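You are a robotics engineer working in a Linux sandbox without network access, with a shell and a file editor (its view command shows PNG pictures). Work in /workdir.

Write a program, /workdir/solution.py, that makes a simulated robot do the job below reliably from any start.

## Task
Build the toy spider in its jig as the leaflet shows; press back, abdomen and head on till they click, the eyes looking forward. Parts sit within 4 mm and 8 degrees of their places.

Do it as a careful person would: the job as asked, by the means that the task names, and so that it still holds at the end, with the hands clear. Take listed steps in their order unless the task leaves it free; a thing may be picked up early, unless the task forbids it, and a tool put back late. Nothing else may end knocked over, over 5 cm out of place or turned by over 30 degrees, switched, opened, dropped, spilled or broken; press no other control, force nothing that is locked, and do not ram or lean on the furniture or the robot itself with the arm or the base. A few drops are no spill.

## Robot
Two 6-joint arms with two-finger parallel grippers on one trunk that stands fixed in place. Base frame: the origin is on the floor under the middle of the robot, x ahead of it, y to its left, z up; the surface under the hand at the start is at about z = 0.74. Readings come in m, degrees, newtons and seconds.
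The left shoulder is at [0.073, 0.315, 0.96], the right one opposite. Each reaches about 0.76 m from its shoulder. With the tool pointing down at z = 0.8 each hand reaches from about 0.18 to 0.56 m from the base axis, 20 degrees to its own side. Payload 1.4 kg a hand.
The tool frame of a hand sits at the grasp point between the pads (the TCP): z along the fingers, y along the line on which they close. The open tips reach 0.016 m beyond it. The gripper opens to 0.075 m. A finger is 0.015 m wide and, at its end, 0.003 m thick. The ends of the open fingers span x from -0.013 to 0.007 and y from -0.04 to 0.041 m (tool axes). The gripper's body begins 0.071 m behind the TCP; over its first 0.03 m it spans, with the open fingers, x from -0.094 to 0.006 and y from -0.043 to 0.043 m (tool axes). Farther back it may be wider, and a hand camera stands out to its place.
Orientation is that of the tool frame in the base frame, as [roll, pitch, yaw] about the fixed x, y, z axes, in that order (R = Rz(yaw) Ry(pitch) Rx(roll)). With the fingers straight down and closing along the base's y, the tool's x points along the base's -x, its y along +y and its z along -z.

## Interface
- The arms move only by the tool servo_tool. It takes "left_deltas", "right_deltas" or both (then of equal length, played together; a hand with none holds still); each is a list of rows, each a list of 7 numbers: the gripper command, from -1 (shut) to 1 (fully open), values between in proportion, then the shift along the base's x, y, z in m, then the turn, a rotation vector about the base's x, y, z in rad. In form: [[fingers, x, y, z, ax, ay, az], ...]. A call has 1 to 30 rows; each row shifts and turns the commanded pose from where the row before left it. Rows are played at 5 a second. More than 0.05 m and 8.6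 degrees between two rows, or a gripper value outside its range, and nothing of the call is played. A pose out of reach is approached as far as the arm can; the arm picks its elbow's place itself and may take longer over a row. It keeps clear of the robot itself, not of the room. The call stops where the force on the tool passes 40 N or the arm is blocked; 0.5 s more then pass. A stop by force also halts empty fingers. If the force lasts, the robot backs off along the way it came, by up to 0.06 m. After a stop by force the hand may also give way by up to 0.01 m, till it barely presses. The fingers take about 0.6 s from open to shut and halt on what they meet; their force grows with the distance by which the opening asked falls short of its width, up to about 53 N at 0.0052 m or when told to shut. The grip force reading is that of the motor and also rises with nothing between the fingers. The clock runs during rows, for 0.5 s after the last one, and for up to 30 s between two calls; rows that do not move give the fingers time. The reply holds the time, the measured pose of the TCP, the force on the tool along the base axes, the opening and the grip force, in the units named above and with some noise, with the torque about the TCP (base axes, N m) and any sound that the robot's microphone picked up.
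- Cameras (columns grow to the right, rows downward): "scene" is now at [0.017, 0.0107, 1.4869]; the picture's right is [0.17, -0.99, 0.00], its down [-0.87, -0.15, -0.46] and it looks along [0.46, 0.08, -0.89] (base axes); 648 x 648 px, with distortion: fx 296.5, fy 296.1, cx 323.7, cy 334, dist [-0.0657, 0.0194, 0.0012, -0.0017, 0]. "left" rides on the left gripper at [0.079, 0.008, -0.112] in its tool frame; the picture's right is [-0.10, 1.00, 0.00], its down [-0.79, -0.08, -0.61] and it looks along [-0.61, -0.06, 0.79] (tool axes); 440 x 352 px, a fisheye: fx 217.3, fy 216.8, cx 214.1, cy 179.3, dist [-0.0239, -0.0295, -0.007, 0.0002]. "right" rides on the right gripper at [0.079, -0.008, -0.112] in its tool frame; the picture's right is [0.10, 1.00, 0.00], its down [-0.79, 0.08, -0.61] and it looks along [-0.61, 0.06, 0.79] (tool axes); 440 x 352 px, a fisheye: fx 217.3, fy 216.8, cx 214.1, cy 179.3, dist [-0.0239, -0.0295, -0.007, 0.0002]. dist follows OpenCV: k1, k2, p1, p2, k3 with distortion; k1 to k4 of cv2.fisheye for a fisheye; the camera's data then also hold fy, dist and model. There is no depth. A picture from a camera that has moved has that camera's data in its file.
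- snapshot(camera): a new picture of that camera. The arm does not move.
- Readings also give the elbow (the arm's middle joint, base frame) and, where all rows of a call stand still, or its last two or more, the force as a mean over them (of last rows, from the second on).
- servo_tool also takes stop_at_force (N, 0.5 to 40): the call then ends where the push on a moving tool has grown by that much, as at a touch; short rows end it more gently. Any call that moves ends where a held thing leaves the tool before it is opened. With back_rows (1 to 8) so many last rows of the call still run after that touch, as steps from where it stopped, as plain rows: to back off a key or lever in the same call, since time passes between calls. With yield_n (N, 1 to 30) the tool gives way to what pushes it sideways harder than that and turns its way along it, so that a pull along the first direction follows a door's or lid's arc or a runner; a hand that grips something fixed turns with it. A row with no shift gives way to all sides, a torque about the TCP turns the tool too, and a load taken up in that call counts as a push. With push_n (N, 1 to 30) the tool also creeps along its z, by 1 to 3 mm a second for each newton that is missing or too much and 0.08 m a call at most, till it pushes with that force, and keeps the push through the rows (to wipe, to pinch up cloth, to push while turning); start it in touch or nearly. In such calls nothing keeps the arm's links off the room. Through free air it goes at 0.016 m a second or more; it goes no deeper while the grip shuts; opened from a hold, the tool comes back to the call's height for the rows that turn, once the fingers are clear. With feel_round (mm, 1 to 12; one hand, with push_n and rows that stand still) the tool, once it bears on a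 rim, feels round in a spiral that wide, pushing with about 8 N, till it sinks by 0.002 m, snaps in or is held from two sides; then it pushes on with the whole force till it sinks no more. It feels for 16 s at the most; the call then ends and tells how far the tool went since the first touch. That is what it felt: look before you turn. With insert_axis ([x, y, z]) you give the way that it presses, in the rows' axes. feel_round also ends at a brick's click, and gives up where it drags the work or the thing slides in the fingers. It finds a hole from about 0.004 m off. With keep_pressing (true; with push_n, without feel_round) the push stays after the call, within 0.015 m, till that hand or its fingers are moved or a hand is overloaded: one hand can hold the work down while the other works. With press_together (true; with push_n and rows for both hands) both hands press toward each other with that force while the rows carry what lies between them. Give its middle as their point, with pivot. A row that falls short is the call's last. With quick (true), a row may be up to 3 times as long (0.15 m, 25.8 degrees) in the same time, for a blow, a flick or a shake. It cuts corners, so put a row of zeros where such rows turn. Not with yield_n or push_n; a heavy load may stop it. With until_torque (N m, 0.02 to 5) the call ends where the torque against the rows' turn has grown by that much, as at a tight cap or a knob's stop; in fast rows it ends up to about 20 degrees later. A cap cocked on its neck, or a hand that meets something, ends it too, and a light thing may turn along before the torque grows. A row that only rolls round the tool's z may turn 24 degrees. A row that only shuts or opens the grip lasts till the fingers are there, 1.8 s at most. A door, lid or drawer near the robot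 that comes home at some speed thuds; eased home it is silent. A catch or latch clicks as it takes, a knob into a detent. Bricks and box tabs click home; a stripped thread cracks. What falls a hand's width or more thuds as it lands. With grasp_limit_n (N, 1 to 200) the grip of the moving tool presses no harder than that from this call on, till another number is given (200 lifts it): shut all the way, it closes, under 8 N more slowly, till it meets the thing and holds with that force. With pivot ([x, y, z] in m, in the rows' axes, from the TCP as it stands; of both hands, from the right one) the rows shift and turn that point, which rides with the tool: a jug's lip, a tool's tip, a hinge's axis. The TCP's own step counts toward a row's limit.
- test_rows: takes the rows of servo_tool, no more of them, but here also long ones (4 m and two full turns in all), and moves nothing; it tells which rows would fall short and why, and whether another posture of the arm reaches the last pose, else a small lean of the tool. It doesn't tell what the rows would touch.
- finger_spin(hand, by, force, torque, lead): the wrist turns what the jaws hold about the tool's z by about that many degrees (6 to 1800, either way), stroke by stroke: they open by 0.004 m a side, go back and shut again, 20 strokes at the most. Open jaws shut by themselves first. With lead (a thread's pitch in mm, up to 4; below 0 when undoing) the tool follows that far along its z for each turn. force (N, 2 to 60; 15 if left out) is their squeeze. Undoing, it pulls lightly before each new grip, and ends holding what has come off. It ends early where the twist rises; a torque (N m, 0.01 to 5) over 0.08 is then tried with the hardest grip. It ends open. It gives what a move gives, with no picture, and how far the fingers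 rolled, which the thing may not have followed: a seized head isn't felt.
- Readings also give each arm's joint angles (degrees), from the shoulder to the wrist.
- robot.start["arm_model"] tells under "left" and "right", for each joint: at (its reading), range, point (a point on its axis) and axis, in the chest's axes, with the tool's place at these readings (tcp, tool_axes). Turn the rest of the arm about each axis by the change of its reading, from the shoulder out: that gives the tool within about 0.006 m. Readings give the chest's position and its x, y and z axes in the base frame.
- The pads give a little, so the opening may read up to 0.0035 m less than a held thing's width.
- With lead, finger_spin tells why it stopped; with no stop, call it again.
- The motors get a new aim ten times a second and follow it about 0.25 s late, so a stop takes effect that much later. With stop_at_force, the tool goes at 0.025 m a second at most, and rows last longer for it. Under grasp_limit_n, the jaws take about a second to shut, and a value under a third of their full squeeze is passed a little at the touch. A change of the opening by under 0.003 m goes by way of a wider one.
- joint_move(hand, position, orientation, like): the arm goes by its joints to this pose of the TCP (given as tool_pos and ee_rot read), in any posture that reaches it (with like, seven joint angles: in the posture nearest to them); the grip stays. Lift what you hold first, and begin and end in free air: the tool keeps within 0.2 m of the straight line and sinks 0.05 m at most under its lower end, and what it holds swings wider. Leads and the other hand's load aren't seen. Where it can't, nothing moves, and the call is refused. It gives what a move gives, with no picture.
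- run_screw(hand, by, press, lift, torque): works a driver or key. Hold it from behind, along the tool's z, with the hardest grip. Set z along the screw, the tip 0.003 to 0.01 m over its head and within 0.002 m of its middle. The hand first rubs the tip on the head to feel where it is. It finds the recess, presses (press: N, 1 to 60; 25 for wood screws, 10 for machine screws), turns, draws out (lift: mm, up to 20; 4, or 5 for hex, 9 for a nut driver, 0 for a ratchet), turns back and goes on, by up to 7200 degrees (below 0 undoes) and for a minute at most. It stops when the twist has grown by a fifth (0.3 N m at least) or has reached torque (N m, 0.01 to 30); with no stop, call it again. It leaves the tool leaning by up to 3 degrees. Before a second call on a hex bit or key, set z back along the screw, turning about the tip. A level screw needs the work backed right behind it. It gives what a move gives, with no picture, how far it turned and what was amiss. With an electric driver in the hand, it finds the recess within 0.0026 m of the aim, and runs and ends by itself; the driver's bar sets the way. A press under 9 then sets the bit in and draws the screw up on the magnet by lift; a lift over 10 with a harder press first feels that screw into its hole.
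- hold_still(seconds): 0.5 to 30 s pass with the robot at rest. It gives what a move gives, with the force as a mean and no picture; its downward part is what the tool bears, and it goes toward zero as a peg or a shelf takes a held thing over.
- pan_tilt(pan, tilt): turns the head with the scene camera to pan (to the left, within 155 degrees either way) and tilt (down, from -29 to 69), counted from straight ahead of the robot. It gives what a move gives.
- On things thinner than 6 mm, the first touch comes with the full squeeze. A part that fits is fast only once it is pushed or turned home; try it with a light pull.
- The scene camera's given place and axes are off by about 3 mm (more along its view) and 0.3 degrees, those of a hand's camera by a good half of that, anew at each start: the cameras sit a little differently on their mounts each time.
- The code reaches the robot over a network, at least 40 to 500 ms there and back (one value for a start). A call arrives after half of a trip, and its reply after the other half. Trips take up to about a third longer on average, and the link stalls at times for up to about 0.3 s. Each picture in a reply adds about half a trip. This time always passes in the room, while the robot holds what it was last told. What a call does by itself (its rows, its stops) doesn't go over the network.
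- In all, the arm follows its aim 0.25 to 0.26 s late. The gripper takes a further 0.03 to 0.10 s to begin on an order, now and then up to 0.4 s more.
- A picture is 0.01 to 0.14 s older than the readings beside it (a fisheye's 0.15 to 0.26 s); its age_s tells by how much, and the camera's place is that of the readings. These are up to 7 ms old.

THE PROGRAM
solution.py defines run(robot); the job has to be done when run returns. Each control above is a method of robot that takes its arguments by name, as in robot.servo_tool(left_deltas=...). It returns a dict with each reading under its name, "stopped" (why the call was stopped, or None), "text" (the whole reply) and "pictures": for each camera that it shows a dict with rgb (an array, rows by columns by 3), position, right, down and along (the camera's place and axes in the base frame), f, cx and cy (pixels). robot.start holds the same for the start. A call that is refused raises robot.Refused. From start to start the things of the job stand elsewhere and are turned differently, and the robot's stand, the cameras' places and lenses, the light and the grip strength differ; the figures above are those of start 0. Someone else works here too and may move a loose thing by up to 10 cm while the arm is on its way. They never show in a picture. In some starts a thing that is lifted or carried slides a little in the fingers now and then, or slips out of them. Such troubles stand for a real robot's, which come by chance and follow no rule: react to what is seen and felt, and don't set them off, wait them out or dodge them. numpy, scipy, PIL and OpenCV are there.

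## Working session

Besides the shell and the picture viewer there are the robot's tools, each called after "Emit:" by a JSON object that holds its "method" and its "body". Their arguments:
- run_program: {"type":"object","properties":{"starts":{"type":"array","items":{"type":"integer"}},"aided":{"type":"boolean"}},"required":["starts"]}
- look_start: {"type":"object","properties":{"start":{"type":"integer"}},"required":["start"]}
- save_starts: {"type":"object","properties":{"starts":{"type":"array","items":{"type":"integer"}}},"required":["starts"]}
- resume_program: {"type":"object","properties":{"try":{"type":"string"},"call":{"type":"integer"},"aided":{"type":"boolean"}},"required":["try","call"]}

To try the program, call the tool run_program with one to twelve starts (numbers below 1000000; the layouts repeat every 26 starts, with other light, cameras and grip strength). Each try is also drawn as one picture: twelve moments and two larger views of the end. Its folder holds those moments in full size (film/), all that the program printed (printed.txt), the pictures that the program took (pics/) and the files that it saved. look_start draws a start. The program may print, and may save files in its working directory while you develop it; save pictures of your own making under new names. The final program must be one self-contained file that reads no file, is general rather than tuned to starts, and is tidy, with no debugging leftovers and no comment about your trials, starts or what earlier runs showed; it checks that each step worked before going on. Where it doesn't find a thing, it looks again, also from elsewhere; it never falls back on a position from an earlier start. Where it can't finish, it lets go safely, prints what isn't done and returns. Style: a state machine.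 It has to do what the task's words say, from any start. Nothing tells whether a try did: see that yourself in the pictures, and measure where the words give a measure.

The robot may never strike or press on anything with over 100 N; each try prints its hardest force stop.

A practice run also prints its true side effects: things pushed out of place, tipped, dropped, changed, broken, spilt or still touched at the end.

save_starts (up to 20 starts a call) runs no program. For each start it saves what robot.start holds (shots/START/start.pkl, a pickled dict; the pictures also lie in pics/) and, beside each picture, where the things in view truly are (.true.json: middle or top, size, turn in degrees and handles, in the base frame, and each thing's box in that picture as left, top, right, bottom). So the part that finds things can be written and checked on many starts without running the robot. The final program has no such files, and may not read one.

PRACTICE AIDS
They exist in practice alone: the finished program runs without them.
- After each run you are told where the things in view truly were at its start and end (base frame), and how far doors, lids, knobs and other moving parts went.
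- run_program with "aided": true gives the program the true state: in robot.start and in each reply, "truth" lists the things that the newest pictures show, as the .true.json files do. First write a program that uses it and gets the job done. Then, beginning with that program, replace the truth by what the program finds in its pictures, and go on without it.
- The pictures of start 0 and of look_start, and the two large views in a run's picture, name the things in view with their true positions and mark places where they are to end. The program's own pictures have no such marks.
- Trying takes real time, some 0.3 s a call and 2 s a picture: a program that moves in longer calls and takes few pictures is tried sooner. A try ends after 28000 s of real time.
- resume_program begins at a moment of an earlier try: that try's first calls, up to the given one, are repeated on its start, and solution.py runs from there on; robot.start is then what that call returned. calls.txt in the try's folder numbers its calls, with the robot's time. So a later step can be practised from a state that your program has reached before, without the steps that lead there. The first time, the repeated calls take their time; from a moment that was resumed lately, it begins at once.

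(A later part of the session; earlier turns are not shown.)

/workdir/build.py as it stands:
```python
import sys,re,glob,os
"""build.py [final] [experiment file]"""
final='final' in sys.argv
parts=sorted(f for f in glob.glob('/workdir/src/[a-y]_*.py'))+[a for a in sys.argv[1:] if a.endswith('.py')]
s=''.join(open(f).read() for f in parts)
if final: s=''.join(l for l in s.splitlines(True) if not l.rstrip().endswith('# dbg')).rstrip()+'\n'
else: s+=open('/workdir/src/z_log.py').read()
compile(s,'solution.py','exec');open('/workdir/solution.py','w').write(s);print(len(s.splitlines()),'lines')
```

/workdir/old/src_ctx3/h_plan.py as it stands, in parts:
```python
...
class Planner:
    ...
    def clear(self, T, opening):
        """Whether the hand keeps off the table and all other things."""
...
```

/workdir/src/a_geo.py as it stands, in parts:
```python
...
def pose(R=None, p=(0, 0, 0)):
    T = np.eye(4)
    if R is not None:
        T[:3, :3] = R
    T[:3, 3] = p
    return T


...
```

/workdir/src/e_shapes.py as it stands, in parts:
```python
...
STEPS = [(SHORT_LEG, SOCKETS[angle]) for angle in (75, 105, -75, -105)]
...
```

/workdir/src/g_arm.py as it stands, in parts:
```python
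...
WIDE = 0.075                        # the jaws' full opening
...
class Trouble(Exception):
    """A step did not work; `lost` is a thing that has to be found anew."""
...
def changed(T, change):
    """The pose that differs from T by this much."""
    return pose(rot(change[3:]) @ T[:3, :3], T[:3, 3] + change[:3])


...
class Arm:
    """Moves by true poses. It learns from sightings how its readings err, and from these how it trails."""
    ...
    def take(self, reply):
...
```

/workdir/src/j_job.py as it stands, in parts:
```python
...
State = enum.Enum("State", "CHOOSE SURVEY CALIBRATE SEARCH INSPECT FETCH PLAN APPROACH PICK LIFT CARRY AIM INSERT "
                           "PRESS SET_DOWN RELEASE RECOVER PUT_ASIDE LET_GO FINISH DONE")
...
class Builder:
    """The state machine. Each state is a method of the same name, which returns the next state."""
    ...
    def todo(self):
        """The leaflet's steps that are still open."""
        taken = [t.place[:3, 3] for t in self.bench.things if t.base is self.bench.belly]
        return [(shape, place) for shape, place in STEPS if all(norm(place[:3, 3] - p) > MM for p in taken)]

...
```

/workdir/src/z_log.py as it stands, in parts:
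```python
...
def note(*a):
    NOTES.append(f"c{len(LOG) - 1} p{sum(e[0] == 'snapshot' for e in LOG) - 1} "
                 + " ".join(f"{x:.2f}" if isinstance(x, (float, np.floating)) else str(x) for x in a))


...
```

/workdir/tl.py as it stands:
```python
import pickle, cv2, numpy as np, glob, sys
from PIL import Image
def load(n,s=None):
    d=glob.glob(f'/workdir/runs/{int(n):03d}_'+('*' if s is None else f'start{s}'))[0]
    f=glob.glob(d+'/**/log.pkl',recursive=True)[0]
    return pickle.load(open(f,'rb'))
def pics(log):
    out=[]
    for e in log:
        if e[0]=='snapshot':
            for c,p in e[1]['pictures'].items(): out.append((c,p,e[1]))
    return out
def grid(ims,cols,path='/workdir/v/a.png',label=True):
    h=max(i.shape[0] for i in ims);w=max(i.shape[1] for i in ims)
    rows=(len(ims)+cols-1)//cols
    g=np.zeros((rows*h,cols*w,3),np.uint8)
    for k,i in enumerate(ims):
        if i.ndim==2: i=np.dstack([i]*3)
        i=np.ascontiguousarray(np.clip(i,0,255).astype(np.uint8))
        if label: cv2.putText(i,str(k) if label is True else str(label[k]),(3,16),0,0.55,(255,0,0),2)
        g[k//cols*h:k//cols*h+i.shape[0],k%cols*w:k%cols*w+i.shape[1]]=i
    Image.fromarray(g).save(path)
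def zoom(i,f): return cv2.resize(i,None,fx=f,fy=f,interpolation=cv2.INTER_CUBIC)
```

```bash
cd /workdir && python3 summ.py 23 | grep -v "=> $" | cut -c1-330; for s in 134 153; do echo "== $s"; n=$(grep -n TROUBLE runs/023_start$s/notes.txt | head -1 | cut -d: -f1); sed -n "$((n-16)),$((n+22))p" runs/023_start$s/notes.txt | grep -v "settle\|align" | cut -c1-235; done
```

```text
134 t=913  | heR~45 | shLr12. | shLr12. | shLr15 | shRr51. | shLr19. | loRr46. | loLr46. | loLr14. | loLr10. | baL40. | abL30 <c271 stopped in row 9 (left hand): the held thing left the tool; > [c271 p75 the abdomen slipped out of the fingers] 
138 t=644  | shLr32. | shLr41. | shRr32. | shRr37. | loRr36. | loRF20. | loLr36. | loLS52. | baR35. | abR40. | heR57 | heR~40 | heL20. 
140 t=778  | abR~30 | shLr37. | shLr41. | shRr46. | shRr56. | loRr51. | loRS49. | loLr41. | loLr51. | baL30 [c243 p69 the back is not seen where it was] | baL30. | abL45. | heR~10 | heR~10 | heL20. 
145 t=596  | shLr27. | shRr32. | shRr27. | shRr27. | loRr27. | loRr36. | loLr27. | loRr51. | baL40. | abR45 | abR40. | heR15. 
146 t=723  | shLr19. | shLr23. | shLr23. | shRF20.. | loRr31. | loLr31. | loLr22. | loLr27. | baL20 [c241 p67 the back is not seen where it was] | baL20. | abR35. | heL10. 
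147 t=597  | heR~45 | shLr27. | shLr32. | shRr41. | shRr51. | loRr41. | loRS37.. | loLr31. | loLr46. | baL30. | abL40. | heR~54 | heL15 | heL15. 
148 t=668  | abR~57 | shLr32. | shLr37. | shRr37. | shRr41. | loRr36. | loRS38. | loLr36. | loLS41. | baL30. | abR45. | heL25 | heL30. 
149 t=582  | shLr23. | shLr27. | shRr23. | shRr27. | loRr27. | loRr31. | loLr27. | loLr31. | baL20. | abL30. | heR~25 | heR~30 [c267 p77 the head is not seen where it was] | heR15. 
150 t=605  | shLr15... | shLr15. | shRr41. | shRr51. | loRr36. | loRS38. | loLr18. | loLr14. | baL15. | abL30 | abL30. | heR51. 
151 t=639  | heL~57 | shLr41. | shLr51. | shRr27. | shRr32. | loRr31. | loRr51. | loLr41. | loLS39. | baR30 [c246 p71 the back is not seen where it was] | baR30. | abR40. | heL35. 
152 t=698  | baR~45 | shLr32. | shLF25. | shRr23. | shRr23. | loRr22. | loRr27. | loLr31. | loLF15. | baR20. | abR30.. | heR~20 | heR15. 
153 t=648  | baL~51 | heR~57 [c57 p14 the head has slid too far in the fingers] | shLr27. | shLr32. | shRr41. | shLr37. | loRr41. | loLr56. | loLr31. | loLr51. | baL25. | abR48. | heL15. 
== 134
c259 p72 ===== abdomen left True 8 50.00 30.00
c259 p72 STATE APPROACH t=540
c263 p73 loose 0.94 abdomen [-0.   0.   0.1  0.   0.4  0. ] part [ 4.2 -4.2  0.   0.   0.  -0. ] 
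c263 p73 STATE PICK t=551
c265 p74 loose 0.95 abdomen [ 0.   0.   0.1  0.2  0.6 -0. ] part [-0.2  1.2  0.   0.   0.   0. ] 
c265 p74 miss 2.35
c266 p74 MISS 0.31
c267 p74 at grasp [ 0.3 -0.4  0.2  0.  -0.1  0. ] 1.70
c268 p74 closed 47.00 0.83
c268 p74 STATE LIFT t=563
c270 p75 held 0.95 [-1.   0.5 -0.8  0.  -0.6 -0.2] 47.00
c270 p75 lifted 
c270 p75 STATE CARRY t=566
c271 p75 TEXT stopped in row 9 (left hand): the held thing left the tool; the commanded pose is now the measured one stopped in row 9 (left hand): the held thing left the tool; the commanded pose is now the measured one
c271 p75 TROUBLE the abdomen slipped out of the fingers
c271 p75 STATE RECOVER t=569
c272 p75 STATE CHOOSE t=571
c272 p75 STATE SEARCH t=571
c283 p78 hunt [(0.14, 0.18, 110, 42), (0.13, 0.17, 109, 42), (0.13, 0.17, 107, 24), (0.13, 0.16, 107, 25), (0.12, 0.16, 107, 25)]
c293 p80 hunt [(-0.11, 0.0, 1, 0)]
c301 p82 hunt [(0.69, 0.7, 132, 1), (0.63, 0.63, 129, 3), (0.6, 0.63, 96, 2), (0.59, 0.6, 131, 4), (0.58, 0.58, 127, 2)]
c301 p82 FOUND 132.29 1.09 
c311 p84 hunt []
== 153
c47 p11 eyes 5.00 0.21
c47 p11 loose 0.82 head [-0.  -0.   0.6  0.1  0.1  0.1] part [ 1.3  2.8  0.   0.   0.  -6.4] 
c47 p11 STATE PICK t=98
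c49 p12 eyes 10.00 0.19
c49 p12 loose 0.93 head [ 0.2  0.1 -0.4  0.1 -0.1  0. ] part [-0.2 -0.9  0.   0.   0.   1.7] 
c49 p12 miss 1.86
c50 p12 MISS 0.76
c51 p12 at grasp [-0.5 -0.2  0.2 -0.  -0.2  0.1] 1.10
c52 p12 closed 32.40 2.56
c52 p12 STATE LIFT t=107
c54 p13 held 0.87 [-0.1  0.1 -0.5  0.6  0.8 -0.5] 32.40
c54 p13 lifted 
c54 p13 STATE CARRY t=110
c57 p14 held 0.90 [-0.8  0.2 -0.1  1.2  1.6 -1. ] 32.40
c57 p14 TROUBLE the head has slid too far in the fingers
c57 p14 STATE RECOVER t=114
c58 p14 STATE CARRY t=117
c61 p15 held 0.86 [-0.2  0.2 -0.2  1.4 -1.1 -0.7] 32.40
c61 p15 load [-1.1  1.7 84.3 -2.5 -0.1 -0.4] 
c61 p15 STATE SET_DOWN t=119
c63 p15 down 768.41 2.00
c64 p15 down 765.71 1.82
c65 p15 down 764.13 3.20
c66 p15 down 763.74 4.11
c67 p15 down 763.26 5.80
c67 p15 STATE RELEASE t=130
c70 p15 STATE CHOOSE t=134
c70 p15 STATE FETCH t=134
c70 p15 STATE CHOOSE t=134
c70 p15 STATE PLAN t=134
c72 p15 ===== short leg left True 9 14.00 27.31
c72 p15 STATE APPROACH t=91
c75 p16 loose 0.95 rack [ 0.2 -0.2 -1.1 -0.3  0.1 -0.1] part [0.7 0.9 0.  0.  0.  0.6] 
c75 p16 loose 0.91 short leg [ 0.   0.1 -0.  -0.   0.   0. ] part [-0.5 -0.2 -0.5  0.6 -0.2 -0.4] 
c75 p16 STATE PICK t=147
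```

View /workdir/runs/023_start134/film.png

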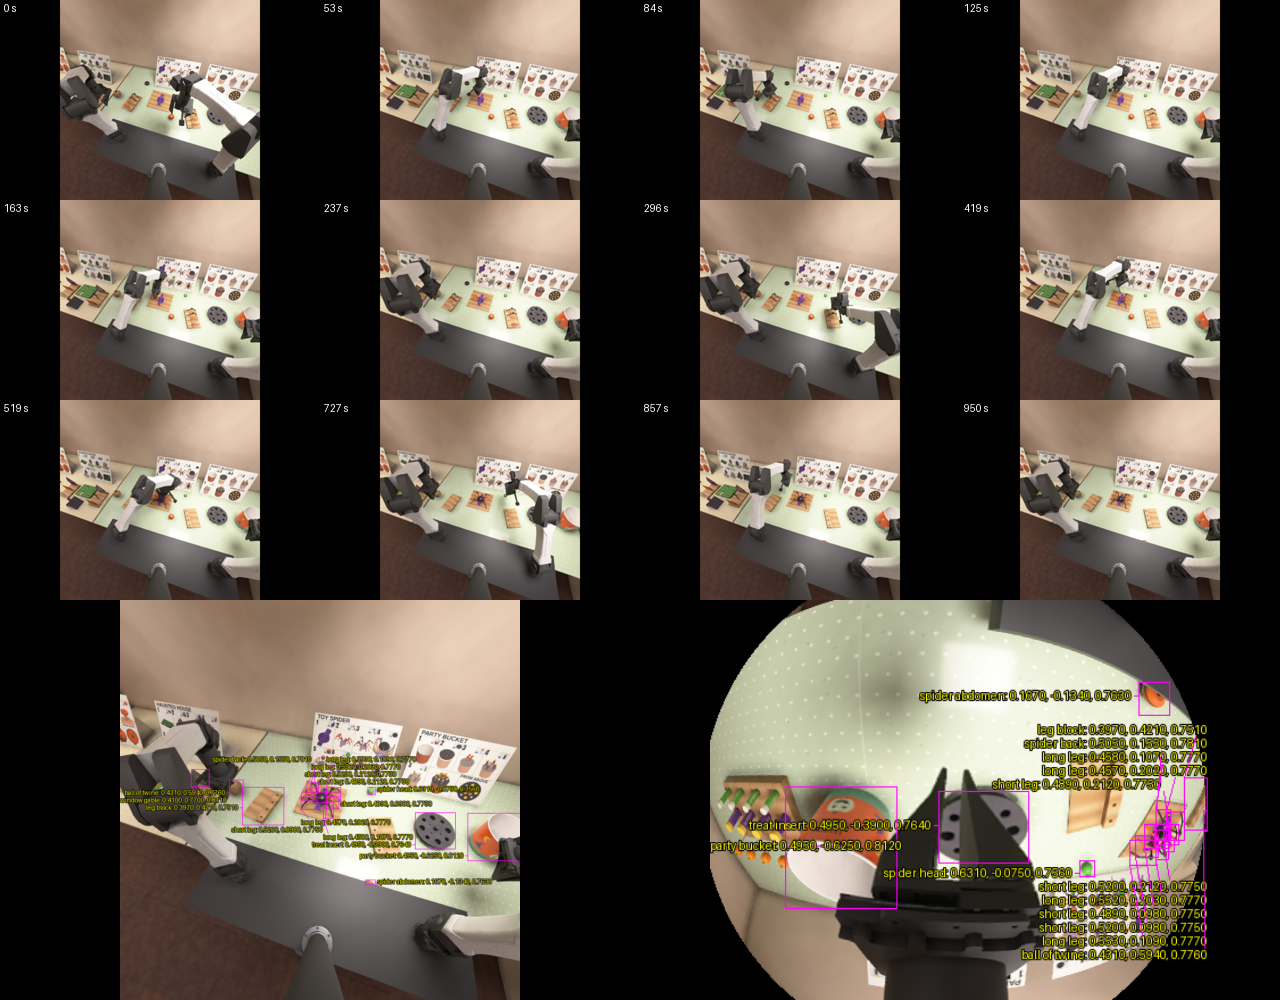

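```bash
cd /workdir && python3 - <<'E'
import glob,re
for f in sorted(glob.glob('runs/0*/notes.txt')):
    r=int(f[5:8])
    if r not in(11,12,14,15,16,17,18,19,22,23):continue
    k='';drop='DROP' in open(f).read()
    if drop: continue
    for l in open(f):
        if '=====' in l:k=' '.join(l.split()[3:])
        if 'SLID' in l or 'slipped' in l or 'slid ' in l or 'thud' in l or 'pop' in l: print(f[5:-10],k,'|',l.strip()[:90])
E
ls -d runs/0{11,12,14,15,16,17,18,19,22,23}_* 2>/dev/null | wc -l; grep -n "hunt\|FOUND\|STATE" runs/023_start134/notes.txt | sed -n '/SEARCH/,$p' | cut -c1-150
```

```text
012_start1 back left True -20 56.00 29.99 | c211 p71 TROUBLE the back slipped out of the fingers
015_start17 head left True 7 34.00 15.00 | c293 p92 TEXT None heard: pop
015_start3 head left True 14 34.00 25.00 | c308 p93 TEXT None heard: pop
016_start8 long leg right True 35 12.00 20.00 | c138 p46 SLID 0.67 0.71
023_start134 abdomen left True 8 50.00 30.00 | c271 p75 TROUBLE the abdomen slipped out of the fingers
023_start153 head right False 47 34.00 57.00 | c57 p14 TROUBLE the head has slid too far in the fingers
64
435:c272 p75 STATE SEARCH t=571
439:c283 p78 hunt [(0.14, 0.18, 110, 42), (0.13, 0.17, 109, 42), (0.13, 0.17, 107, 24), (0.13, 0.16, 107, 25), (0.12, 0.16, 107, 25)]
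443:c293 p80 hunt [(-0.11, 0.0, 1, 0)]
447:c301 p82 hunt [(0.69, 0.7, 132, 1), (0.63, 0.63, 129, 3), (0.6, 0.63, 96, 2), (0.59, 0.6, 131, 4), (0.58, 0.58, 127, 2)]
448:c301 p82 FOUND 132.29 1.09 
452:c311 p84 hunt []
456:c319 p86 hunt [(0.36, 0.4, 111, 2), (0.36, 0.4, 110, 2), (0.35, 0.39, 110, 2), (0.35, 0.38, 108, 3), (0.34, 0.38, 109, 2)]
460:c329 p88 hunt [(-0.11, 0.0, 6, 0)]
464:c339 p90 hunt [(-0.09, 0.03, 3, 0)]
468:c349 p92 hunt [(-0.1, 0.01, 2, 0)]
472:c359 p94 hunt []
476:c370 p96 hunt []
480:c380 p98 hunt [(0.38, 0.41, 112, 0), (0.37, 0.41, 110, 1), (0.37, 0.41, 110, 1), (0.36, 0.4, 110, 1), (0.32, 0.38, 97, 1)]
484:c390 p100 hunt [(-0.08, 0.03, 1, 0)]
488:c400 p102 hunt [(0.57, 0.6, 156, 0), (0.53, 0.56, 157, 0), (0.52, 0.55, 156, 1), (0.52, 0.54, 156, 1), (0.51, 0.53, 156, 0)]
489:c400 p102 FOUND 156.35 0.05 
493:c408 p104 hunt [(0.5, 0.51, 154, 1), (0.48, 0.49, 153, 2), (0.45, 0.47, 154, 1), (0.44, 0.49, 154, 0), (0.36, 0.4, 123, 1)]
494:c408 p104 FOUND 153.65 0.98 
495:c408 p104 STATE CHOOSE t=913
496:c408 p104 STATE PLAN t=913
497:c408 p104 STATE FINISH t=913
```

```bash
cd /workdir && cat > src/m2.py <<'E'


# ---- experiment: no legs; each round part is dropped once in mid carry
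DROPPED, ARMED, ALL_STEPS = set(), [], STEPS[:]
_play, _plan, _binit = Arm.play, Builder.plan, Builder.__init__


def _init2(self, robot):
    STEPS[:] = ALL_STEPS[8:]; DROPPED.clear(); del ARMED[:]
    _binit(self, robot); self.inspections = [None]


def mishap(b):
    if b.part.shape not in DROPPED and b.base:
        DROPPED.add(b.part.shape); ARMED.append(1)


def _play2(arm, rows):
    if ARMED and arm.held:
        del ARMED[:]
        rng = np.random.default_rng(int(abs(arm.pose[0, 3]) * 1e6))
        k = int(rng.integers(0, min(len(rows), 27)))
        rows = (list(rows) + [np.zeros(6)] * 2)[:k + 2]
        wide = min(1, 2 * (arm.width + 0.01) / WIDE - 1)
        deltas = [[float(v) for v in (-1 if i < k else wide, *r)] for i, r in enumerate(rows)]
        arm.take(arm.robot.servo_tool(**{arm.name + "_deltas": deltas}))
        for row in deltas:
            arm.command = changed(arm.command, row[1:])
        part, arm.held = arm.held, None
        note("DROP", part.shape.name, part.heart * 1000)
        raise Trouble(f"drop {part.shape.name}", part)
    return _play(arm, rows)


def _plan2(self):
    state = _plan(self)
    if state is State.FINISH and len(self.todo()) > 1:
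        shape = self.todo()[0][0]
        STEPS[:] = [s for s in STEPS if s[0] is not shape]
        self.bench.strays[:] = []
        return State.CHOOSE
    return state


Arm.play, Builder.plan, Builder.__init__ = _play2, _plan2, _init2
E
python3 build.py src/m2.py
```

```text
2051 lines
```

Emit:
{"method": "run_program", "body": {"starts": [0,3,6,9,12,15,18,21], "aided": true}}

```text
start 0: the program ran to its end; ended at 355 s after 174 calls; force stops 0; side effects: none; picture: runs/024_start0/film.png
truly, at the start (base frame, m): short leg middle [0.471, 0.444, 0.775], turned 93.0 degrees; short leg middle [0.517, 0.447, 0.775], turned 93.0 degrees; long leg middle [0.562, 0.458, 0.777], turned 93.0 degrees; long leg middle [0.608, 0.461, 0.777], turned 93.0 degrees; short leg middle [0.485, -0.176, 0.775], turned -91.0 degrees; short leg middle [0.531, -0.177, 0.775], turned -91.0 degrees; long leg middle [0.577, -0.186, 0.777], turned -91.0 degrees; long leg middle [0.623, -0.187, 0.777], turned -91.0 degrees; spider back middle [0.467, 0.33, 0.752], turned 90.0 degrees; spider abdomen middle [0.434, -0.066, 0.764], turned 64.0 degrees; spider head middle [0.416, 0.107, 0.756], turned -125.0 degrees; treat insert middle [0.545, -0.39, 0.764], turned -80.0 degrees; house side middle [0.31, 0.77, 0.779], turned -90.0 degrees; bare tree middle [0.385, 0.77, 0.796], turned -90.0 degrees; party bucket middle [0.545, -0.625, 0.812], turned -180.0 degrees; slotted block middle [0.385, 0.77, 0.748], turned -90.0 degrees
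truly, at the end (base frame, m): short leg middle [0.471, 0.444, 0.775], turned 93.0 degrees; short leg middle [0.517, 0.447, 0.775], turned 93.0 degrees; long leg middle [0.562, 0.458, 0.777], turned 93.0 degrees; long leg middle [0.608, 0.461, 0.777], turned 93.0 degrees; short leg middle [0.485, -0.176, 0.775], turned -91.0 degrees; short leg middle [0.531, -0.177, 0.775], turned -91.0 degrees; long leg middle [0.577, -0.186, 0.777], turned -91.0 degrees; long leg middle [0.623, -0.187, 0.777], turned -91.0 degrees; spider back middle [0.555, 0.156, 0.781], turned 61.0 degrees; spider abdomen middle [0.615, 0.156, 0.782], turned 93.0 degrees; spider head middle [0.502, 0.156, 0.774], turned -91.0 degrees; ball of twine middle [0.527, 0.59, 0.776], turned -115.0 degrees; leg block middle [0.539, 0.452, 0.751], turned -87.0 degrees; treat insert middle [0.545, -0.39, 0.764], turned -80.0 degrees; party bucket middle [0.545, -0.625, 0.812], turned -180.0 degrees; bare tree middle [0.385, 0.77, 0.796], turned -90.0 degrees
In state CARRY: drop back.
In state CARRY: drop abdomen.
In state CARRY: drop head.
The spider is built.

start 3: the program ran to its end; ended at 1021 s after 437 calls; force stops 0; side effects: none; picture: runs/024_start3/film.png
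truly, at the start (base frame, m): short leg middle [0.368, 0.17, 0.775], turned 88.0 degrees; short leg middle [0.414, 0.169, 0.775], turned 88.0 degrees; long leg middle [0.46, 0.175, 0.777], turned 88.0 degrees; long leg middle [0.506, 0.174, 0.777], turned 88.0 degrees; short leg middle [0.473, -0.318, 0.775], turned -96.0 degrees; short leg middle [0.519, -0.323, 0.775], turned -96.0 degrees; long leg middle [0.564, -0.335, 0.777], turned -96.0 degrees; long leg middle [0.609, -0.34, 0.777], turned -96.0 degrees; spider back middle [0.318, 0.006, 0.752], turned 62.0 degrees; spider abdomen middle [0.34, -0.192, 0.764], turned -77.0 degrees; spider head middle [0.641, 0.053, 0.756], turned 146.0 degrees; bare tree middle [0.335, 0.57, 0.796], turned -90.0 degrees; house side middle [0.26, 0.57, 0.779], turned -90.0 degrees; window gable middle [0.41, 0.57, 0.811], turned -90.0 degrees; slotted block middle [0.335, 0.57, 0.748], turned -90.0 degrees; ball of twine middle [0.469, 0.35, 0.776], turned -67.0 degrees
truly, at the end (base frame, m): short leg middle [0.368, 0.17, 0.775], turned 88.0 degrees; short leg middle [0.414, 0.169, 0.775], turned 88.0 degrees; long leg middle [0.46, 0.175, 0.777], turned 88.0 degrees; long leg middle [0.506, 0.174, 0.777], turned 88.0 degrees; short leg middle [0.473, -0.318, 0.775], turned -96.0 degrees; short leg middle [0.519, -0.323, 0.775], turned -96.0 degrees; long leg middle [0.564, -0.335, 0.777], turned -96.0 degrees; long leg middle [0.609, -0.34, 0.777], turned -96.0 degrees; spider back middle [0.505, -0.045, 0.781], turned 38.0 degrees; spider abdomen middle [0.565, -0.045, 0.782], turned -75.0 degrees; spider head middle [0.452, -0.045, 0.774], turned -92.0 degrees; house side middle [0.26, 0.57, 0.779], turned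 -90.0 degrees; bare tree middle [0.335, 0.57, 0.796], turned -90.0 degrees; window gable middle [0.41, 0.57, 0.811], turned -90.0 degrees; slotted block middle [0.335, 0.57, 0.748], turned -90.0 degrees; ball of twine middle [0.469, 0.35, 0.776], turned -67.0 degrees
In state CARRY: drop back.
In state CARRY: drop abdomen.
In state PICK: the head does not lie as was thought.
In state CARRY: drop head.
In state PICK: the head is not seen where it was.
In state APPROACH: the head is not seen where it was.
In state PICK: the head is not seen where it was.
In state PICK: the head does not lie as was thought.
In state PICK: the head is not seen where it was.
In state CARRY: the head has slid too far in the fingers.
In state CARRY: the head has slid too far in the fingers.
In state CARRY: the head has slid too far in the fingers.
In state CARRY: the head has slid too far in the fingers.
The spider is built.

start 6: the program ran to its end; ended at 564 s after 279 calls; force stops 0; side effects: none; picture: runs/024_start6/film.png
truly, at the start (base frame, m): short leg middle [0.31, 0.199, 0.775], turned 90.0 degrees; short leg middle [0.356, 0.199, 0.775], turned 90.0 degrees; long leg middle [0.402, 0.207, 0.777], turned 90.0 degrees; long leg middle [0.448, 0.207, 0.777], turned 90.0 degrees; short leg middle [0.536, -0.223, 0.775], turned -72.0 degrees; short leg middle [0.58, -0.209, 0.775], turned -72.0 degrees; long leg middle [0.626, -0.203, 0.777], turned -72.0 degrees; long leg middle [0.67, -0.189, 0.777], turned -72.0 degrees; spider back middle [0.673, -0.032, 0.752], turned -70.0 degrees; spider abdomen middle [0.424, -0.383, 0.764], turned 155.0 degrees; spider head middle [0.562, 0.188, 0.756], turned -11.0 degrees; house side middle [0.26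, 0.62, 0.779], turned -90.0 degrees; bare tree middle [0.335, 0.62, 0.796], turned -90.0 degrees; ball of twine middle [0.45, 0.444, 0.776], turned -80.0 degrees; window gable middle [0.41, 0.62, 0.811], turned -90.0 degrees; slotted block middle [0.335, 0.62, 0.748], turned -90.0 degrees
truly, at the end (base frame, m): short leg middle [0.313, 0.198, 0.775], turned 91.0 degrees; short leg middle [0.359, 0.199, 0.775], turned 91.0 degrees; long leg middle [0.405, 0.207, 0.777], turned 91.0 degrees; long leg middle [0.451, 0.208, 0.777], turned 91.0 degrees; short leg middle [0.536, -0.223, 0.775], turned -72.0 degrees; short leg middle [0.58, -0.209, 0.775], turned -73.0 degrees; long leg middle [0.626, -0.203, 0.777], turned -72.0 degrees; long leg middle [0.67, -0.189, 0.777], turned -72.0 degrees; spider back middle [0.505, 0.005, 0.781], turned -50.0 degrees; spider abdomen middle [0.565, 0.005, 0.782], turned 86.0 degrees; spider head middle [0.452, 0.005, 0.774], turned -90.0 degrees; bare tree middle [0.335, 0.62, 0.796], turned -90.0 degrees; house side middle [0.26, 0.62, 0.779], turned -90.0 degrees; ball of twine middle [0.45, 0.444, 0.776], turned -80.0 degrees; window gable middle [0.41, 0.62, 0.811], turned -90.0 degrees; slotted block middle [0.335, 0.62, 0.748], turned -90.0 degrees
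In state CARRY: drop back.
In state CARRY: drop abdomen.
In state CARRY: the abdomen has slid too far in the fingers.
In state CARRY: the abdomen has slid too far in the fingers.
In state CARRY: the abdomen has slid too far in the fingers.
In state CARRY: the abdomen has slid too far in the fingers.
In state CARRY: drop head.
The spider is built.

start 9: the program ran to its end; ended at 829 s after 363 calls; force stops 0; side effects: none; picture: runs/024_start9/film.png
truly, at the start (base frame, m): short leg middle [0.464, 0.296, 0.775], turned 87.0 degrees; short leg middle [0.51, 0.294, 0.775], turned 87.0 degrees; long leg middle [0.556, 0.299, 0.777], turned 87.0 degrees; long leg middle [0.602, 0.297, 0.777], turned 87.0 degrees; short leg middle [0.454, -0.304, 0.775], turned -86.0 degrees; short leg middle [0.5, -0.3, 0.775], turned -86.0 degrees; long leg middle [0.547, -0.305, 0.777], turned -86.0 degrees; long leg middle [0.593, -0.301, 0.777], turned -86.0 degrees; spider back middle [0.541, 0.166, 0.752], turned 172.0 degrees; spider abdomen middle [0.357, -0.144, 0.764], turned 3.0 degrees; spider head middle [0.511, -0.197, 0.756], turned 91.0 degrees; house side middle [0.26, 0.62, 0.779], turned -90.0 degrees; bare tree middle [0.335, 0.62, 0.796], turned -90.0 degrees; window gable middle [0.41, 0.62, 0.811], turned -90.0 degrees; slotted block middle [0.335, 0.62, 0.748], turned -90.0 degrees; ball of twine middle [0.507, 0.431, 0.776], turned -64.0 degrees
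truly, at the end (base frame, m): short leg middle [0.464, 0.296, 0.775], turned 87.0 degrees; short leg middle [0.51, 0.294, 0.775], turned 87.0 degrees; long leg middle [0.556, 0.299, 0.777], turned 87.0 degrees; long leg middle [0.602, 0.297, 0.777], turned 87.0 degrees; short leg middle [0.454, -0.304, 0.775], turned -86.0 degrees; short leg middle [0.5, -0.3, 0.775], turned -86.0 degrees; long leg middle [0.547, -0.305, 0.777], turned -86.0 degrees; long leg middle [0.593, -0.301, 0.777], turned -86.0 degrees; spider back middle [0.505, 0.005, 0.781], turned -170.0 degrees; spider abdomen middle [0.565, 0.005, 0.782], turned 33.0 degrees; spider head middle [0.452, 0.005, 0.774], turned -90.0 degrees; house side middle [0.26, 0.62, 0.779], turned -90.0 degrees; bare tree middle [0.335, 0.62, 0.796], turned -90.0 degrees; window gable middle [0.41, 0.62, 0.811], turned -90.0 degrees; slotted block middle [0.335, 0.62, 0.748], turned -90.0 degrees; ball of twine middle [0.507, 0.431, 0.776], turned -64.0 degrees
In state CARRY: drop back.
In state APPROACH: the abdomen is not seen where it was.
In state CARRY: drop abdomen.
In state CARRY: drop head.
In state CARRY: the head has slid too far in the fingers.
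In state CARRY: the head has slid too far in the fingers.
In state CARRY: the head has slid too far in the fingers.
In state CARRY: the head has slid too far in the fingers.
The spider is built.

start 12: the program ran to its end; ended at 512 s after 243 calls; force stops 0; side effects: none; picture: runs/024_start12/film.png
truly, at the start (base frame, m): short leg middle [0.386, 0.381, 0.775], turned 85.0 degrees; short leg middle [0.432, 0.377, 0.775], turned 85.0 degrees; long leg middle [0.479, 0.381, 0.777], turned 85.0 degrees; long leg middle [0.524, 0.377, 0.777], turned 85.0 degrees; short leg middle [0.493, -0.209, 0.775], turned -71.0 degrees; short leg middle [0.536, -0.194, 0.775], turned -71.0 degrees; long leg middle [0.583, -0.187, 0.777], turned -71.0 degrees; long leg middle [0.626, -0.172, 0.777], turned -71.0 degrees; spider back middle [0.609, 0.278, 0.752], turned 108.0 degrees; spider abdomen middle [0.307, -0.094, 0.764], turned 58.0 degrees; spider head middle [0.355, 0.078, 0.756], turned 90.0 degrees; house side middle [0.26, 0.72, 0.779], turned -90.0 degrees; bare tree middle [0.335, 0.72, 0.796], turned -90.0 degrees; treat insert middle [0.495, -0.44, 0.764], turned -80.0 degrees; ball of twine middle [0.474, 0.529, 0.776], turned -72.0 degrees; slotted block middle [0.335, 0.72, 0.748], turned -90.0 degrees
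truly, at the end (base frame, m): short leg middle [0.386, 0.381, 0.775], turned 85.0 degrees; short leg middle [0.432, 0.377, 0.775], turned 85.0 degrees; long leg middle [0.479, 0.381, 0.777], turned 85.0 degrees; long leg middle [0.524, 0.377, 0.777], turned 85.0 degrees; short leg middle [0.493, -0.212, 0.775], turned -71.0 degrees; short leg middle [0.537, -0.196, 0.775], turned -70.0 degrees; long leg middle [0.583, -0.188, 0.777], turned -70.0 degrees; long leg middle [0.626, -0.173, 0.777], turned -70.0 degrees; spider back middle [0.505, 0.105, 0.781], turned 59.0 degrees; spider abdomen middle [0.565, 0.105, 0.782], turned -73.0 degrees; spider head middle [0.452, 0.105, 0.774], turned -90.0 degrees; ball of twine middle [0.474, 0.529, 0.776], turned -72.0 degrees; leg block middle [0.455, 0.379, 0.751], turned -95.0 degrees; treat insert middle [0.495, -0.44, 0.764], turned -80.0 degrees; bare tree middle [0.335, 0.72, 0.796], turned -90.0 degrees; window gable middle [0.41, 0.72, 0.811], turned -90.0 degrees
In state CARRY: drop back.
In state CARRY: drop abdomen.
In state CARRY: drop head.
The spider is built.

start 15: the program ran to its end; ended at 495 s after 257 calls; force stops 0; side effects: none; picture: runs/024_start15/film.png
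truly, at the start (base frame, m): short leg middle [0.381, 0.192, 0.775], turned 103.0 degrees; short leg middle [0.426, 0.202, 0.775], turned 103.0 degrees; long leg middle [0.469, 0.22, 0.777], turned 103.0 degrees; long leg middle [0.514, 0.231, 0.777], turned 103.0 degrees; short leg middle [0.431, -0.285, 0.775], turned -91.0 degrees; short leg middle [0.477, -0.286, 0.775], turned -91.0 degrees; long leg middle [0.523, -0.295, 0.777], turned -91.0 degrees; long leg middle [0.569, -0.296, 0.777], turned -91.0 degrees; spider back middle [0.648, 0.074, 0.752], turned -164.0 degrees; spider abdomen middle [0.717, -0.302, 0.764], turned -122.0 degrees; spider head middle [0.308, -0.242, 0.756], turned -6.0 degrees; bare tree middle [0.335, 0.62, 0.796], turned -90.0 degrees; house side middle [0.26, 0.62, 0.779], turned -90.0 degrees; window gable middle [0.41, 0.62, 0.811], turned -90.0 degrees; slotted block middle [0.335, 0.62, 0.748], turned -90.0 degrees; ball of twine middle [0.493, 0.415, 0.776], turned -102.0 degrees
truly, at the end (base frame, m): short leg middle [0.381, 0.192, 0.775], turned 103.0 degrees; short leg middle [0.426, 0.202, 0.775], turned 103.0 degrees; long leg middle [0.469, 0.22, 0.777], turned 103.0 degrees; long leg middle [0.514, 0.231, 0.777], turned 103.0 degrees; short leg middle [0.431, -0.285, 0.775], turned -91.0 degrees; short leg middle [0.477, -0.286, 0.775], turned -91.0 degrees; long leg middle [0.523, -0.295, 0.777], turned -91.0 degrees; long leg middle [0.569, -0.296, 0.777], turned -91.0 degrees; spider back middle [0.505, 0.005, 0.781], turned -175.0 degrees; spider abdomen middle [0.565, 0.005, 0.782], turned -98.0 degrees; spider head middle [0.212, -0.307, 0.757], turned -53.0 degrees; house side middle [0.26, 0.62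, 0.779], turned -90.0 degrees; window gable middle [0.41, 0.62, 0.811], turned -90.0 degrees; slotted block middle [0.335, 0.62, 0.748], turned -90.0 degrees; ball of twine middle [0.493, 0.415, 0.776], turned -102.0 degrees; treat insert middle [0.495, -0.54, 0.764], turned -80.0 degrees
In state CARRY: drop back.
In state CARRY: drop abdomen.
In state CARRY: drop head.
The head is not to be found.
There is no head that can be grasped.
Not seen in place: the spider's head.

start 18: the program ran to its end; ended at 723 s after 361 calls; force stops 0; side effects: none; picture: runs/024_start18/film.png
truly, at the start (base frame, m): short leg middle [0.465, 0.312, 0.775], turned 82.0 degrees; short leg middle [0.51, 0.305, 0.775], turned 82.0 degrees; long leg middle [0.557, 0.307, 0.777], turned 82.0 degrees; long leg middle [0.603, 0.3, 0.777], turned 82.0 degrees; short leg middle [0.499, -0.259, 0.775], turned -93.0 degrees; short leg middle [0.545, -0.261, 0.775], turned -93.0 degrees; long leg middle [0.59, -0.272, 0.777], turned -93.0 degrees; long leg middle [0.636, -0.275, 0.777], turned -93.0 degrees; spider back middle [0.494, 0.183, 0.752], turned -165.0 degrees; spider abdomen middle [0.747, -0.162, 0.764], turned 89.0 degrees; spider head middle [0.291, -0.203, 0.756], turned 155.0 degrees; house side middle [0.31, 0.62, 0.779], turned -90.0 degrees; bare tree middle [0.385, 0.62, 0.796], turned -90.0 degrees; slotted block middle [0.385, 0.62, 0.748], turned -90.0 degrees; window gable middle [0.46, 0.62, 0.811], turned -90.0 degrees; ball of twine middle [0.506, 0.441, 0.776], turned -91.0 degrees
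truly, at the end (base frame, m): short leg middle [0.465, 0.312, 0.775], turned 82.0 degrees; short leg middle [0.51, 0.305, 0.775], turned 82.0 degrees; long leg middle [0.557, 0.307, 0.777], turned 82.0 degrees; long leg middle [0.603, 0.3, 0.777], turned 82.0 degrees; short leg middle [0.499, -0.259, 0.775], turned -93.0 degrees; short leg middle [0.545, -0.261, 0.775], turned -93.0 degrees; long leg middle [0.59, -0.272, 0.777], turned -93.0 degrees; long leg middle [0.636, -0.275, 0.777], turned -93.0 degrees; spider back middle [0.555, 0.005, 0.781], turned -173.0 degrees; spider abdomen middle [0.615, 0.005, 0.782], turned 178.0 degrees; spider head middle [0.502, 0.005, 0.774], turned -89.0 degrees; house side middle [0.31, 0.62, 0.779], turned -90.0 degrees; slotted block middle [0.385, 0.62, 0.748], turned -90.0 degrees; window gable middle [0.46, 0.62, 0.811], turned -90.0 degrees; ball of twine middle [0.506, 0.441, 0.776], turned -91.0 degrees; treat insert middle [0.545, -0.54, 0.764], turned -80.0 degrees
In state CARRY: drop back.
In state CARRY: drop abdomen.
In state PICK: the abdomen is not seen where it was.
In state CARRY: drop head.
In state CARRY: the head has slid too far in the fingers.
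In state CARRY: the head has slid too far in the fingers.
In state CARRY: the head has slid too far in the fingers.
The spider is built.

start 21: the program ran to its end; ended at 1261 s after 467 calls; force stops 0; side effects: none; picture: runs/024_start21/film.png
truly, at the start (base frame, m): short leg middle [0.477, 0.206, 0.775], turned 66.0 degrees; short leg middle [0.519, 0.188, 0.775], turned 66.0 degrees; long leg middle [0.565, 0.177, 0.777], turned 66.0 degrees; long leg middle [0.607, 0.158, 0.777], turned 66.0 degrees; short leg middle [0.361, -0.373, 0.775], turned -54.0 degrees; short leg middle [0.398, -0.345, 0.775], turned -54.0 degrees; long leg middle [0.44, -0.325, 0.777], turned -54.0 degrees; long leg middle [0.477, -0.298, 0.777], turned -54.0 degrees; spider back middle [0.389, -0.155, 0.752], turned -49.0 degrees; spider abdomen middle [0.676, -0.214, 0.764], turned -132.0 degrees; spider head middle [0.696, -0.028, 0.756], turned 165.0 degrees; house side middle [0.31, 0.57, 0.779], turned -90.0 degrees; bare tree middle [0.385, 0.57, 0.796], turned -90.0 degrees; leg block middle [0.419, -0.335, 0.751], turned -54.0 degrees; slotted block middle [0.385, 0.57, 0.748], turned -90.0 degrees; window gable middle [0.46, 0.57, 0.811], turned -90.0 degrees
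truly, at the end (base frame, m): short leg middle [0.477, 0.206, 0.775], turned 66.0 degrees; short leg middle [0.519, 0.188, 0.775], turned 66.0 degrees; long leg middle [0.565, 0.177, 0.777], turned 66.0 degrees; long leg middle [0.607, 0.158, 0.777], turned 66.0 degrees; short leg middle [0.361, -0.373, 0.775], turned -54.0 degrees; short leg middle [0.398, -0.345, 0.775], turned -54.0 degrees; long leg middle [0.44, -0.325, 0.777], turned -54.0 degrees; long leg middle [0.477, -0.298, 0.777], turned -54.0 degrees; spider back middle [0.555, -0.045, 0.781], turned -39.0 degrees; spider abdomen middle [0.607, -0.049, 0.785], turned -117.0 degrees; spider head middle [0.308, -0.011, 0.756], turned -175.0 degrees; house side middle [0.31, 0.57, 0.779], turned -90.0 degrees; bare tree middle [0.385, 0.57, 0.796], turned -90.0 degrees; slotted block middle [0.385, 0.57, 0.748], turned -90.0 degrees; window gable middle [0.46, 0.57, 0.811], turned -90.0 degrees; leg block middle [0.419, -0.335, 0.751], turned -54.0 degrees
In state CARRY: drop back.
In state CARRY: drop abdomen.
In state APPROACH: the abdomen is not seen where it was.
In state APPROACH: the abdomen is not seen where it was.
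In state APPROACH: the abdomen is not seen where it was.
In state APPROACH: the abdomen is not seen where it was.
In state APPROACH: the abdomen is not seen where it was.
In state APPROACH: the abdomen is not seen where it was.
In state APPROACH: the abdomen is not seen where it was.
In state APPROACH: the abdomen is not seen where it was.
In state APPROACH: the abdomen is not seen where it was.
In state APPROACH: the abdomen is not seen where it was.
In state APPROACH: the abdomen is not seen where it was.
In state APPROACH: the abdomen is not seen where it was.
In state PICK: the abdomen is not seen where it was.
In state APPROACH: the abdomen is not seen where it was.
In state APPROACH: the abdomen is not seen where it was.
In state APPROACH: the abdomen is not seen where it was.
In state APPROACH: the abdomen is not seen where it was.
In state APPROACH: the abdomen is not seen where it was.
In state APPROACH: the abdomen is not seen where it was.
Too much has gone wrong to go on.
Not seen in place: the spider's abdomen, the spider's head.
```

```bash
cd /workdir && python3 build.py >/dev/null; n=$(grep -n "DROP head" runs/024_start15/notes.txt | cut -d: -f1); sed -n "$n,\$p" runs/024_start15/notes.txt | grep -v "settle\|align" | cut -c1-150; echo; n=$(grep -n "DROP abd" runs/024_start21/notes.txt | cut -d: -f1); sed -n "$n,\$p" runs/024_start21/notes.txt | grep -v "settle\|align\|STATE" | head -24 | cut -c1-190; echo;  n=$(grep -n "slid too" runs/024_start6/notes.txt | head -1| cut -d: -f1); sed -n "$((n-22)),$((n+45))p" runs/024_start6/notes.txt | grep -v "settle\|align\|STATE\|down" | cut -c1-170
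```

```text
c131 p33 DROP head [ 421.1 -108.3  861.6]
c131 p33 TROUBLE drop head
c131 p33 STATE RECOVER t=243
c132 p33 STATE CHOOSE t=244
c132 p33 STATE SEARCH t=244
c143 p36 hunt []
c151 p38 hunt [(-0.1, 0.07, 0, 0)]
c159 p40 hunt [(0.92, 0.88, 33, 1), (0.91, 0.87, 33, 0), (0.91, 0.87, 22, 2), (0.88, 0.84, 24, 1), (0.86, 0.81, 17, 3)]
c159 p40 FOUND 33.09 -0.32 TRUE d[ 0.5 -1.  -2.3] z0.757 dyaw 166 tilt 90
c167 p42 hunt []
c175 p44 hunt [(-0.08, 0.04, 1, 0)]
c186 p46 hunt [(-0.17, 0.05, 1, 0)]
c194 p48 hunt [(-0.13, 0.0, 0, 0)]
c204 p50 hunt [(0.95, 0.92, 20, 4), (0.95, 0.92, 21, 4), (0.93, 0.89, 19, 5), (0.92, 0.89, 19, 6), (0.92, 0.89, 31, 3)]
c204 p50 FOUND 0.00 -5.54 TRUE d[0.7 3.5 0.4] z0.757 dyaw -152 tilt 90
c212 p52 hunt []
c220 p54 hunt []
c230 p56 hunt []
c238 p58 hunt [(-0.1, 0.01, 1, 0)]
c246 p60 hunt []
c254 p62 hunt []
c254 p62 STATE PLAN t=490
c254 p62 STATE FINISH t=490
c257 p63 cpu 72.67

c111 p28 DROP abdomen [608.4 -50.9 844.4]
c111 p28 TROUBLE drop abdomen
c123 p31 hunt [(0.93, 0.9, 23, -1), (0.93, 0.89, 24, -1), (0.51, 0.5, 170, -1), (0.5, 0.53, 174, 0), (0.5, 0.5, 169, -1)]
c123 p31 FOUND 0.00 -3.02 TRUE d[4.3 4.6 3. ] z0.785 dyaw 156 tilt 23
c123 p31 ===== abdomen right True 8 50.00 35.00
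c126 p32 loose 0.35 abdomen [ 0.1  0.  -1.8  0.1 -0.2 -0. ] part [ 3.6  3.5  0.   0.   0.  -0. ] TRUE d[0.7 1.1 3. ] z0.785 dyaw 156 tilt 23
c126 p32 TROUBLE the abdomen is not seen where it was
c138 p35 hunt [(0.93, 0.89, 24, -1), (0.92, 0.89, 24, -1), (0.52, 0.52, 171, -1), (0.5, 0.53, 174, -1), (0.5, 0.52, 174, -1)]
c138 p35 FOUND 0.00 -2.94 TRUE d[4.2 4.7 3. ] z0.785 dyaw 150 tilt 23
c138 p35 ===== abdomen right True 10 50.00 40.00
c141 p36 loose 0.30 abdomen [-0.2 -0.1  4.6 -0.2  0.2 -0. ] part [-2.1 -4.9  0.   0.   0.  -0. ] TRUE d[6.4 9.7 3. ] z0.785 dyaw 150 tilt 23
c141 p36 TROUBLE the abdomen is not seen where it was
c153 p39 hunt [(0.91, 0.88, 23, -1), (0.91, 0.87, 23, -1), (0.53, 0.53, 173, 0), (0.52, 0.55, 174, 0), (0.52, 0.54, 175, 0)]
c153 p39 FOUND 0.00 -2.95 TRUE d[4.4 4.6 3. ] z0.785 dyaw 160 tilt 23
c155 p39 ===== abdomen left True 16 50.00 47.99
c158 p40 loose 0.44 abdomen [-0.   0.1  1.4 -0.2  0.1 -0. ] part [-13.8  -8.5   0.    0.    0.   -0. ] TRUE d[18.2 13.1  3. ] z0.785 dyaw 160 tilt 23
c158 p40 TROUBLE the abdomen is not seen where it was
c170 p43 hunt [(0.92, 0.89, 24, -1), (0.92, 0.88, 23, -1), (0.52, 0.53, 173, -2), (0.51, 0.51, 171, -1), (0.5, 0.53, 174, -1)]
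c170 p43 FOUND 0.00 -3.00 TRUE d[4.3 4.7 3. ] z0.785 dyaw 150 tilt 23
c172 p43 ===== abdomen left True 36 50.00 58.99
c175 p44 loose 0.25 abdomen [ 0.  -0.1 -1.7  0.2 -0.2 -0. ] part [ 4.1 -2.3  0.   0.   0.  -0. ] TRUE d[0.2 7.  3. ] z0.785 dyaw 150 tilt 23
c175 p44 TROUBLE the abdomen is not seen where it was
c187 p47 hunt [(0.9, 0.86, 23, -1), (0.9, 0.86, 23, -1), (0.52, 0.54, 175, 0), (0.51, 0.52, 176, -2), (0.51, 0.54, 176, -1)]
c187 p47 FOUND 0.00 -2.74 TRUE d[4.  4.6 3. ] z0.785 dyaw 161 tilt 23

c98 p24 hunt [(0.91, 0.85, 85, 2), (0.9, 0.84, 84, 2), (0.63, 0.62, 98, 4), (0.62, 0.61, 98, 1), (0.58, 0.6, 137, 2)]
c98 p24 FOUND 84.82 2.25 TRUE d[-2.4 -8.1 -0.8] z0.764 dyaw -87 tilt 85
c98 p24 ===== abdomen right False 14 50.00 45.70
c101 p25 loose 0.90 abdomen [ 0.  -0.  -2.7 -0.2  0.1 -0.1] part [ 1.8 -6.4  0.2  0.1 -0.   0. ] TRUE d[-4.2 -1.7 -1. ] z0.764 dyaw -87 tilt 85
c103 p26 loose 0.93 abdomen [ 0.  -0.1 -0.7 -0.1  0.  -0.1] part [-0.4  2.1  0.   0.  -0.   0. ] TRUE d[-3.8 -3.8 -1.1] z0.764 dyaw -87 tilt 85
c103 p26 miss 1.77
c104 p26 MISS 0.52
c105 p26 at grasp [-1.2  0.1  1.2  0.2  0.3  0.1] 2.50
c106 p26 closed 48.80 0.72
c108 p27 held 0.89 [ 1.1  0.3 -3.  -0.4 -0.6 -0.2] 48.80
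c108 p27 lifted TRUE d[-3.2 -4.1 -2.3] z0.78 dyaw -88 tilt 85
c111 p28 held 0.96 [ 1.4  0.3 -3.4 -0.2 -0.9 -0.2] 48.80
c111 p28 TROUBLE the abdomen has slid too far in the fingers
c115 p29 held 0.96 [ 1.4  0.3 -3.5 -0.1 -0.9 -0.2] 48.80
c115 p29 TROUBLE the abdomen has slid too far in the fingers
c119 p30 held 0.94 [ 1.3  0.3 -3.3 -0.1 -1.  -0.2] 48.80
c119 p30 TROUBLE the abdomen has slid too far in the fingers
c123 p31 held 0.96 [ 1.4  0.3 -3.3  0.  -0.8 -0.3] 48.80
c123 p31 TROUBLE the abdomen has slid too far in the fingers
```

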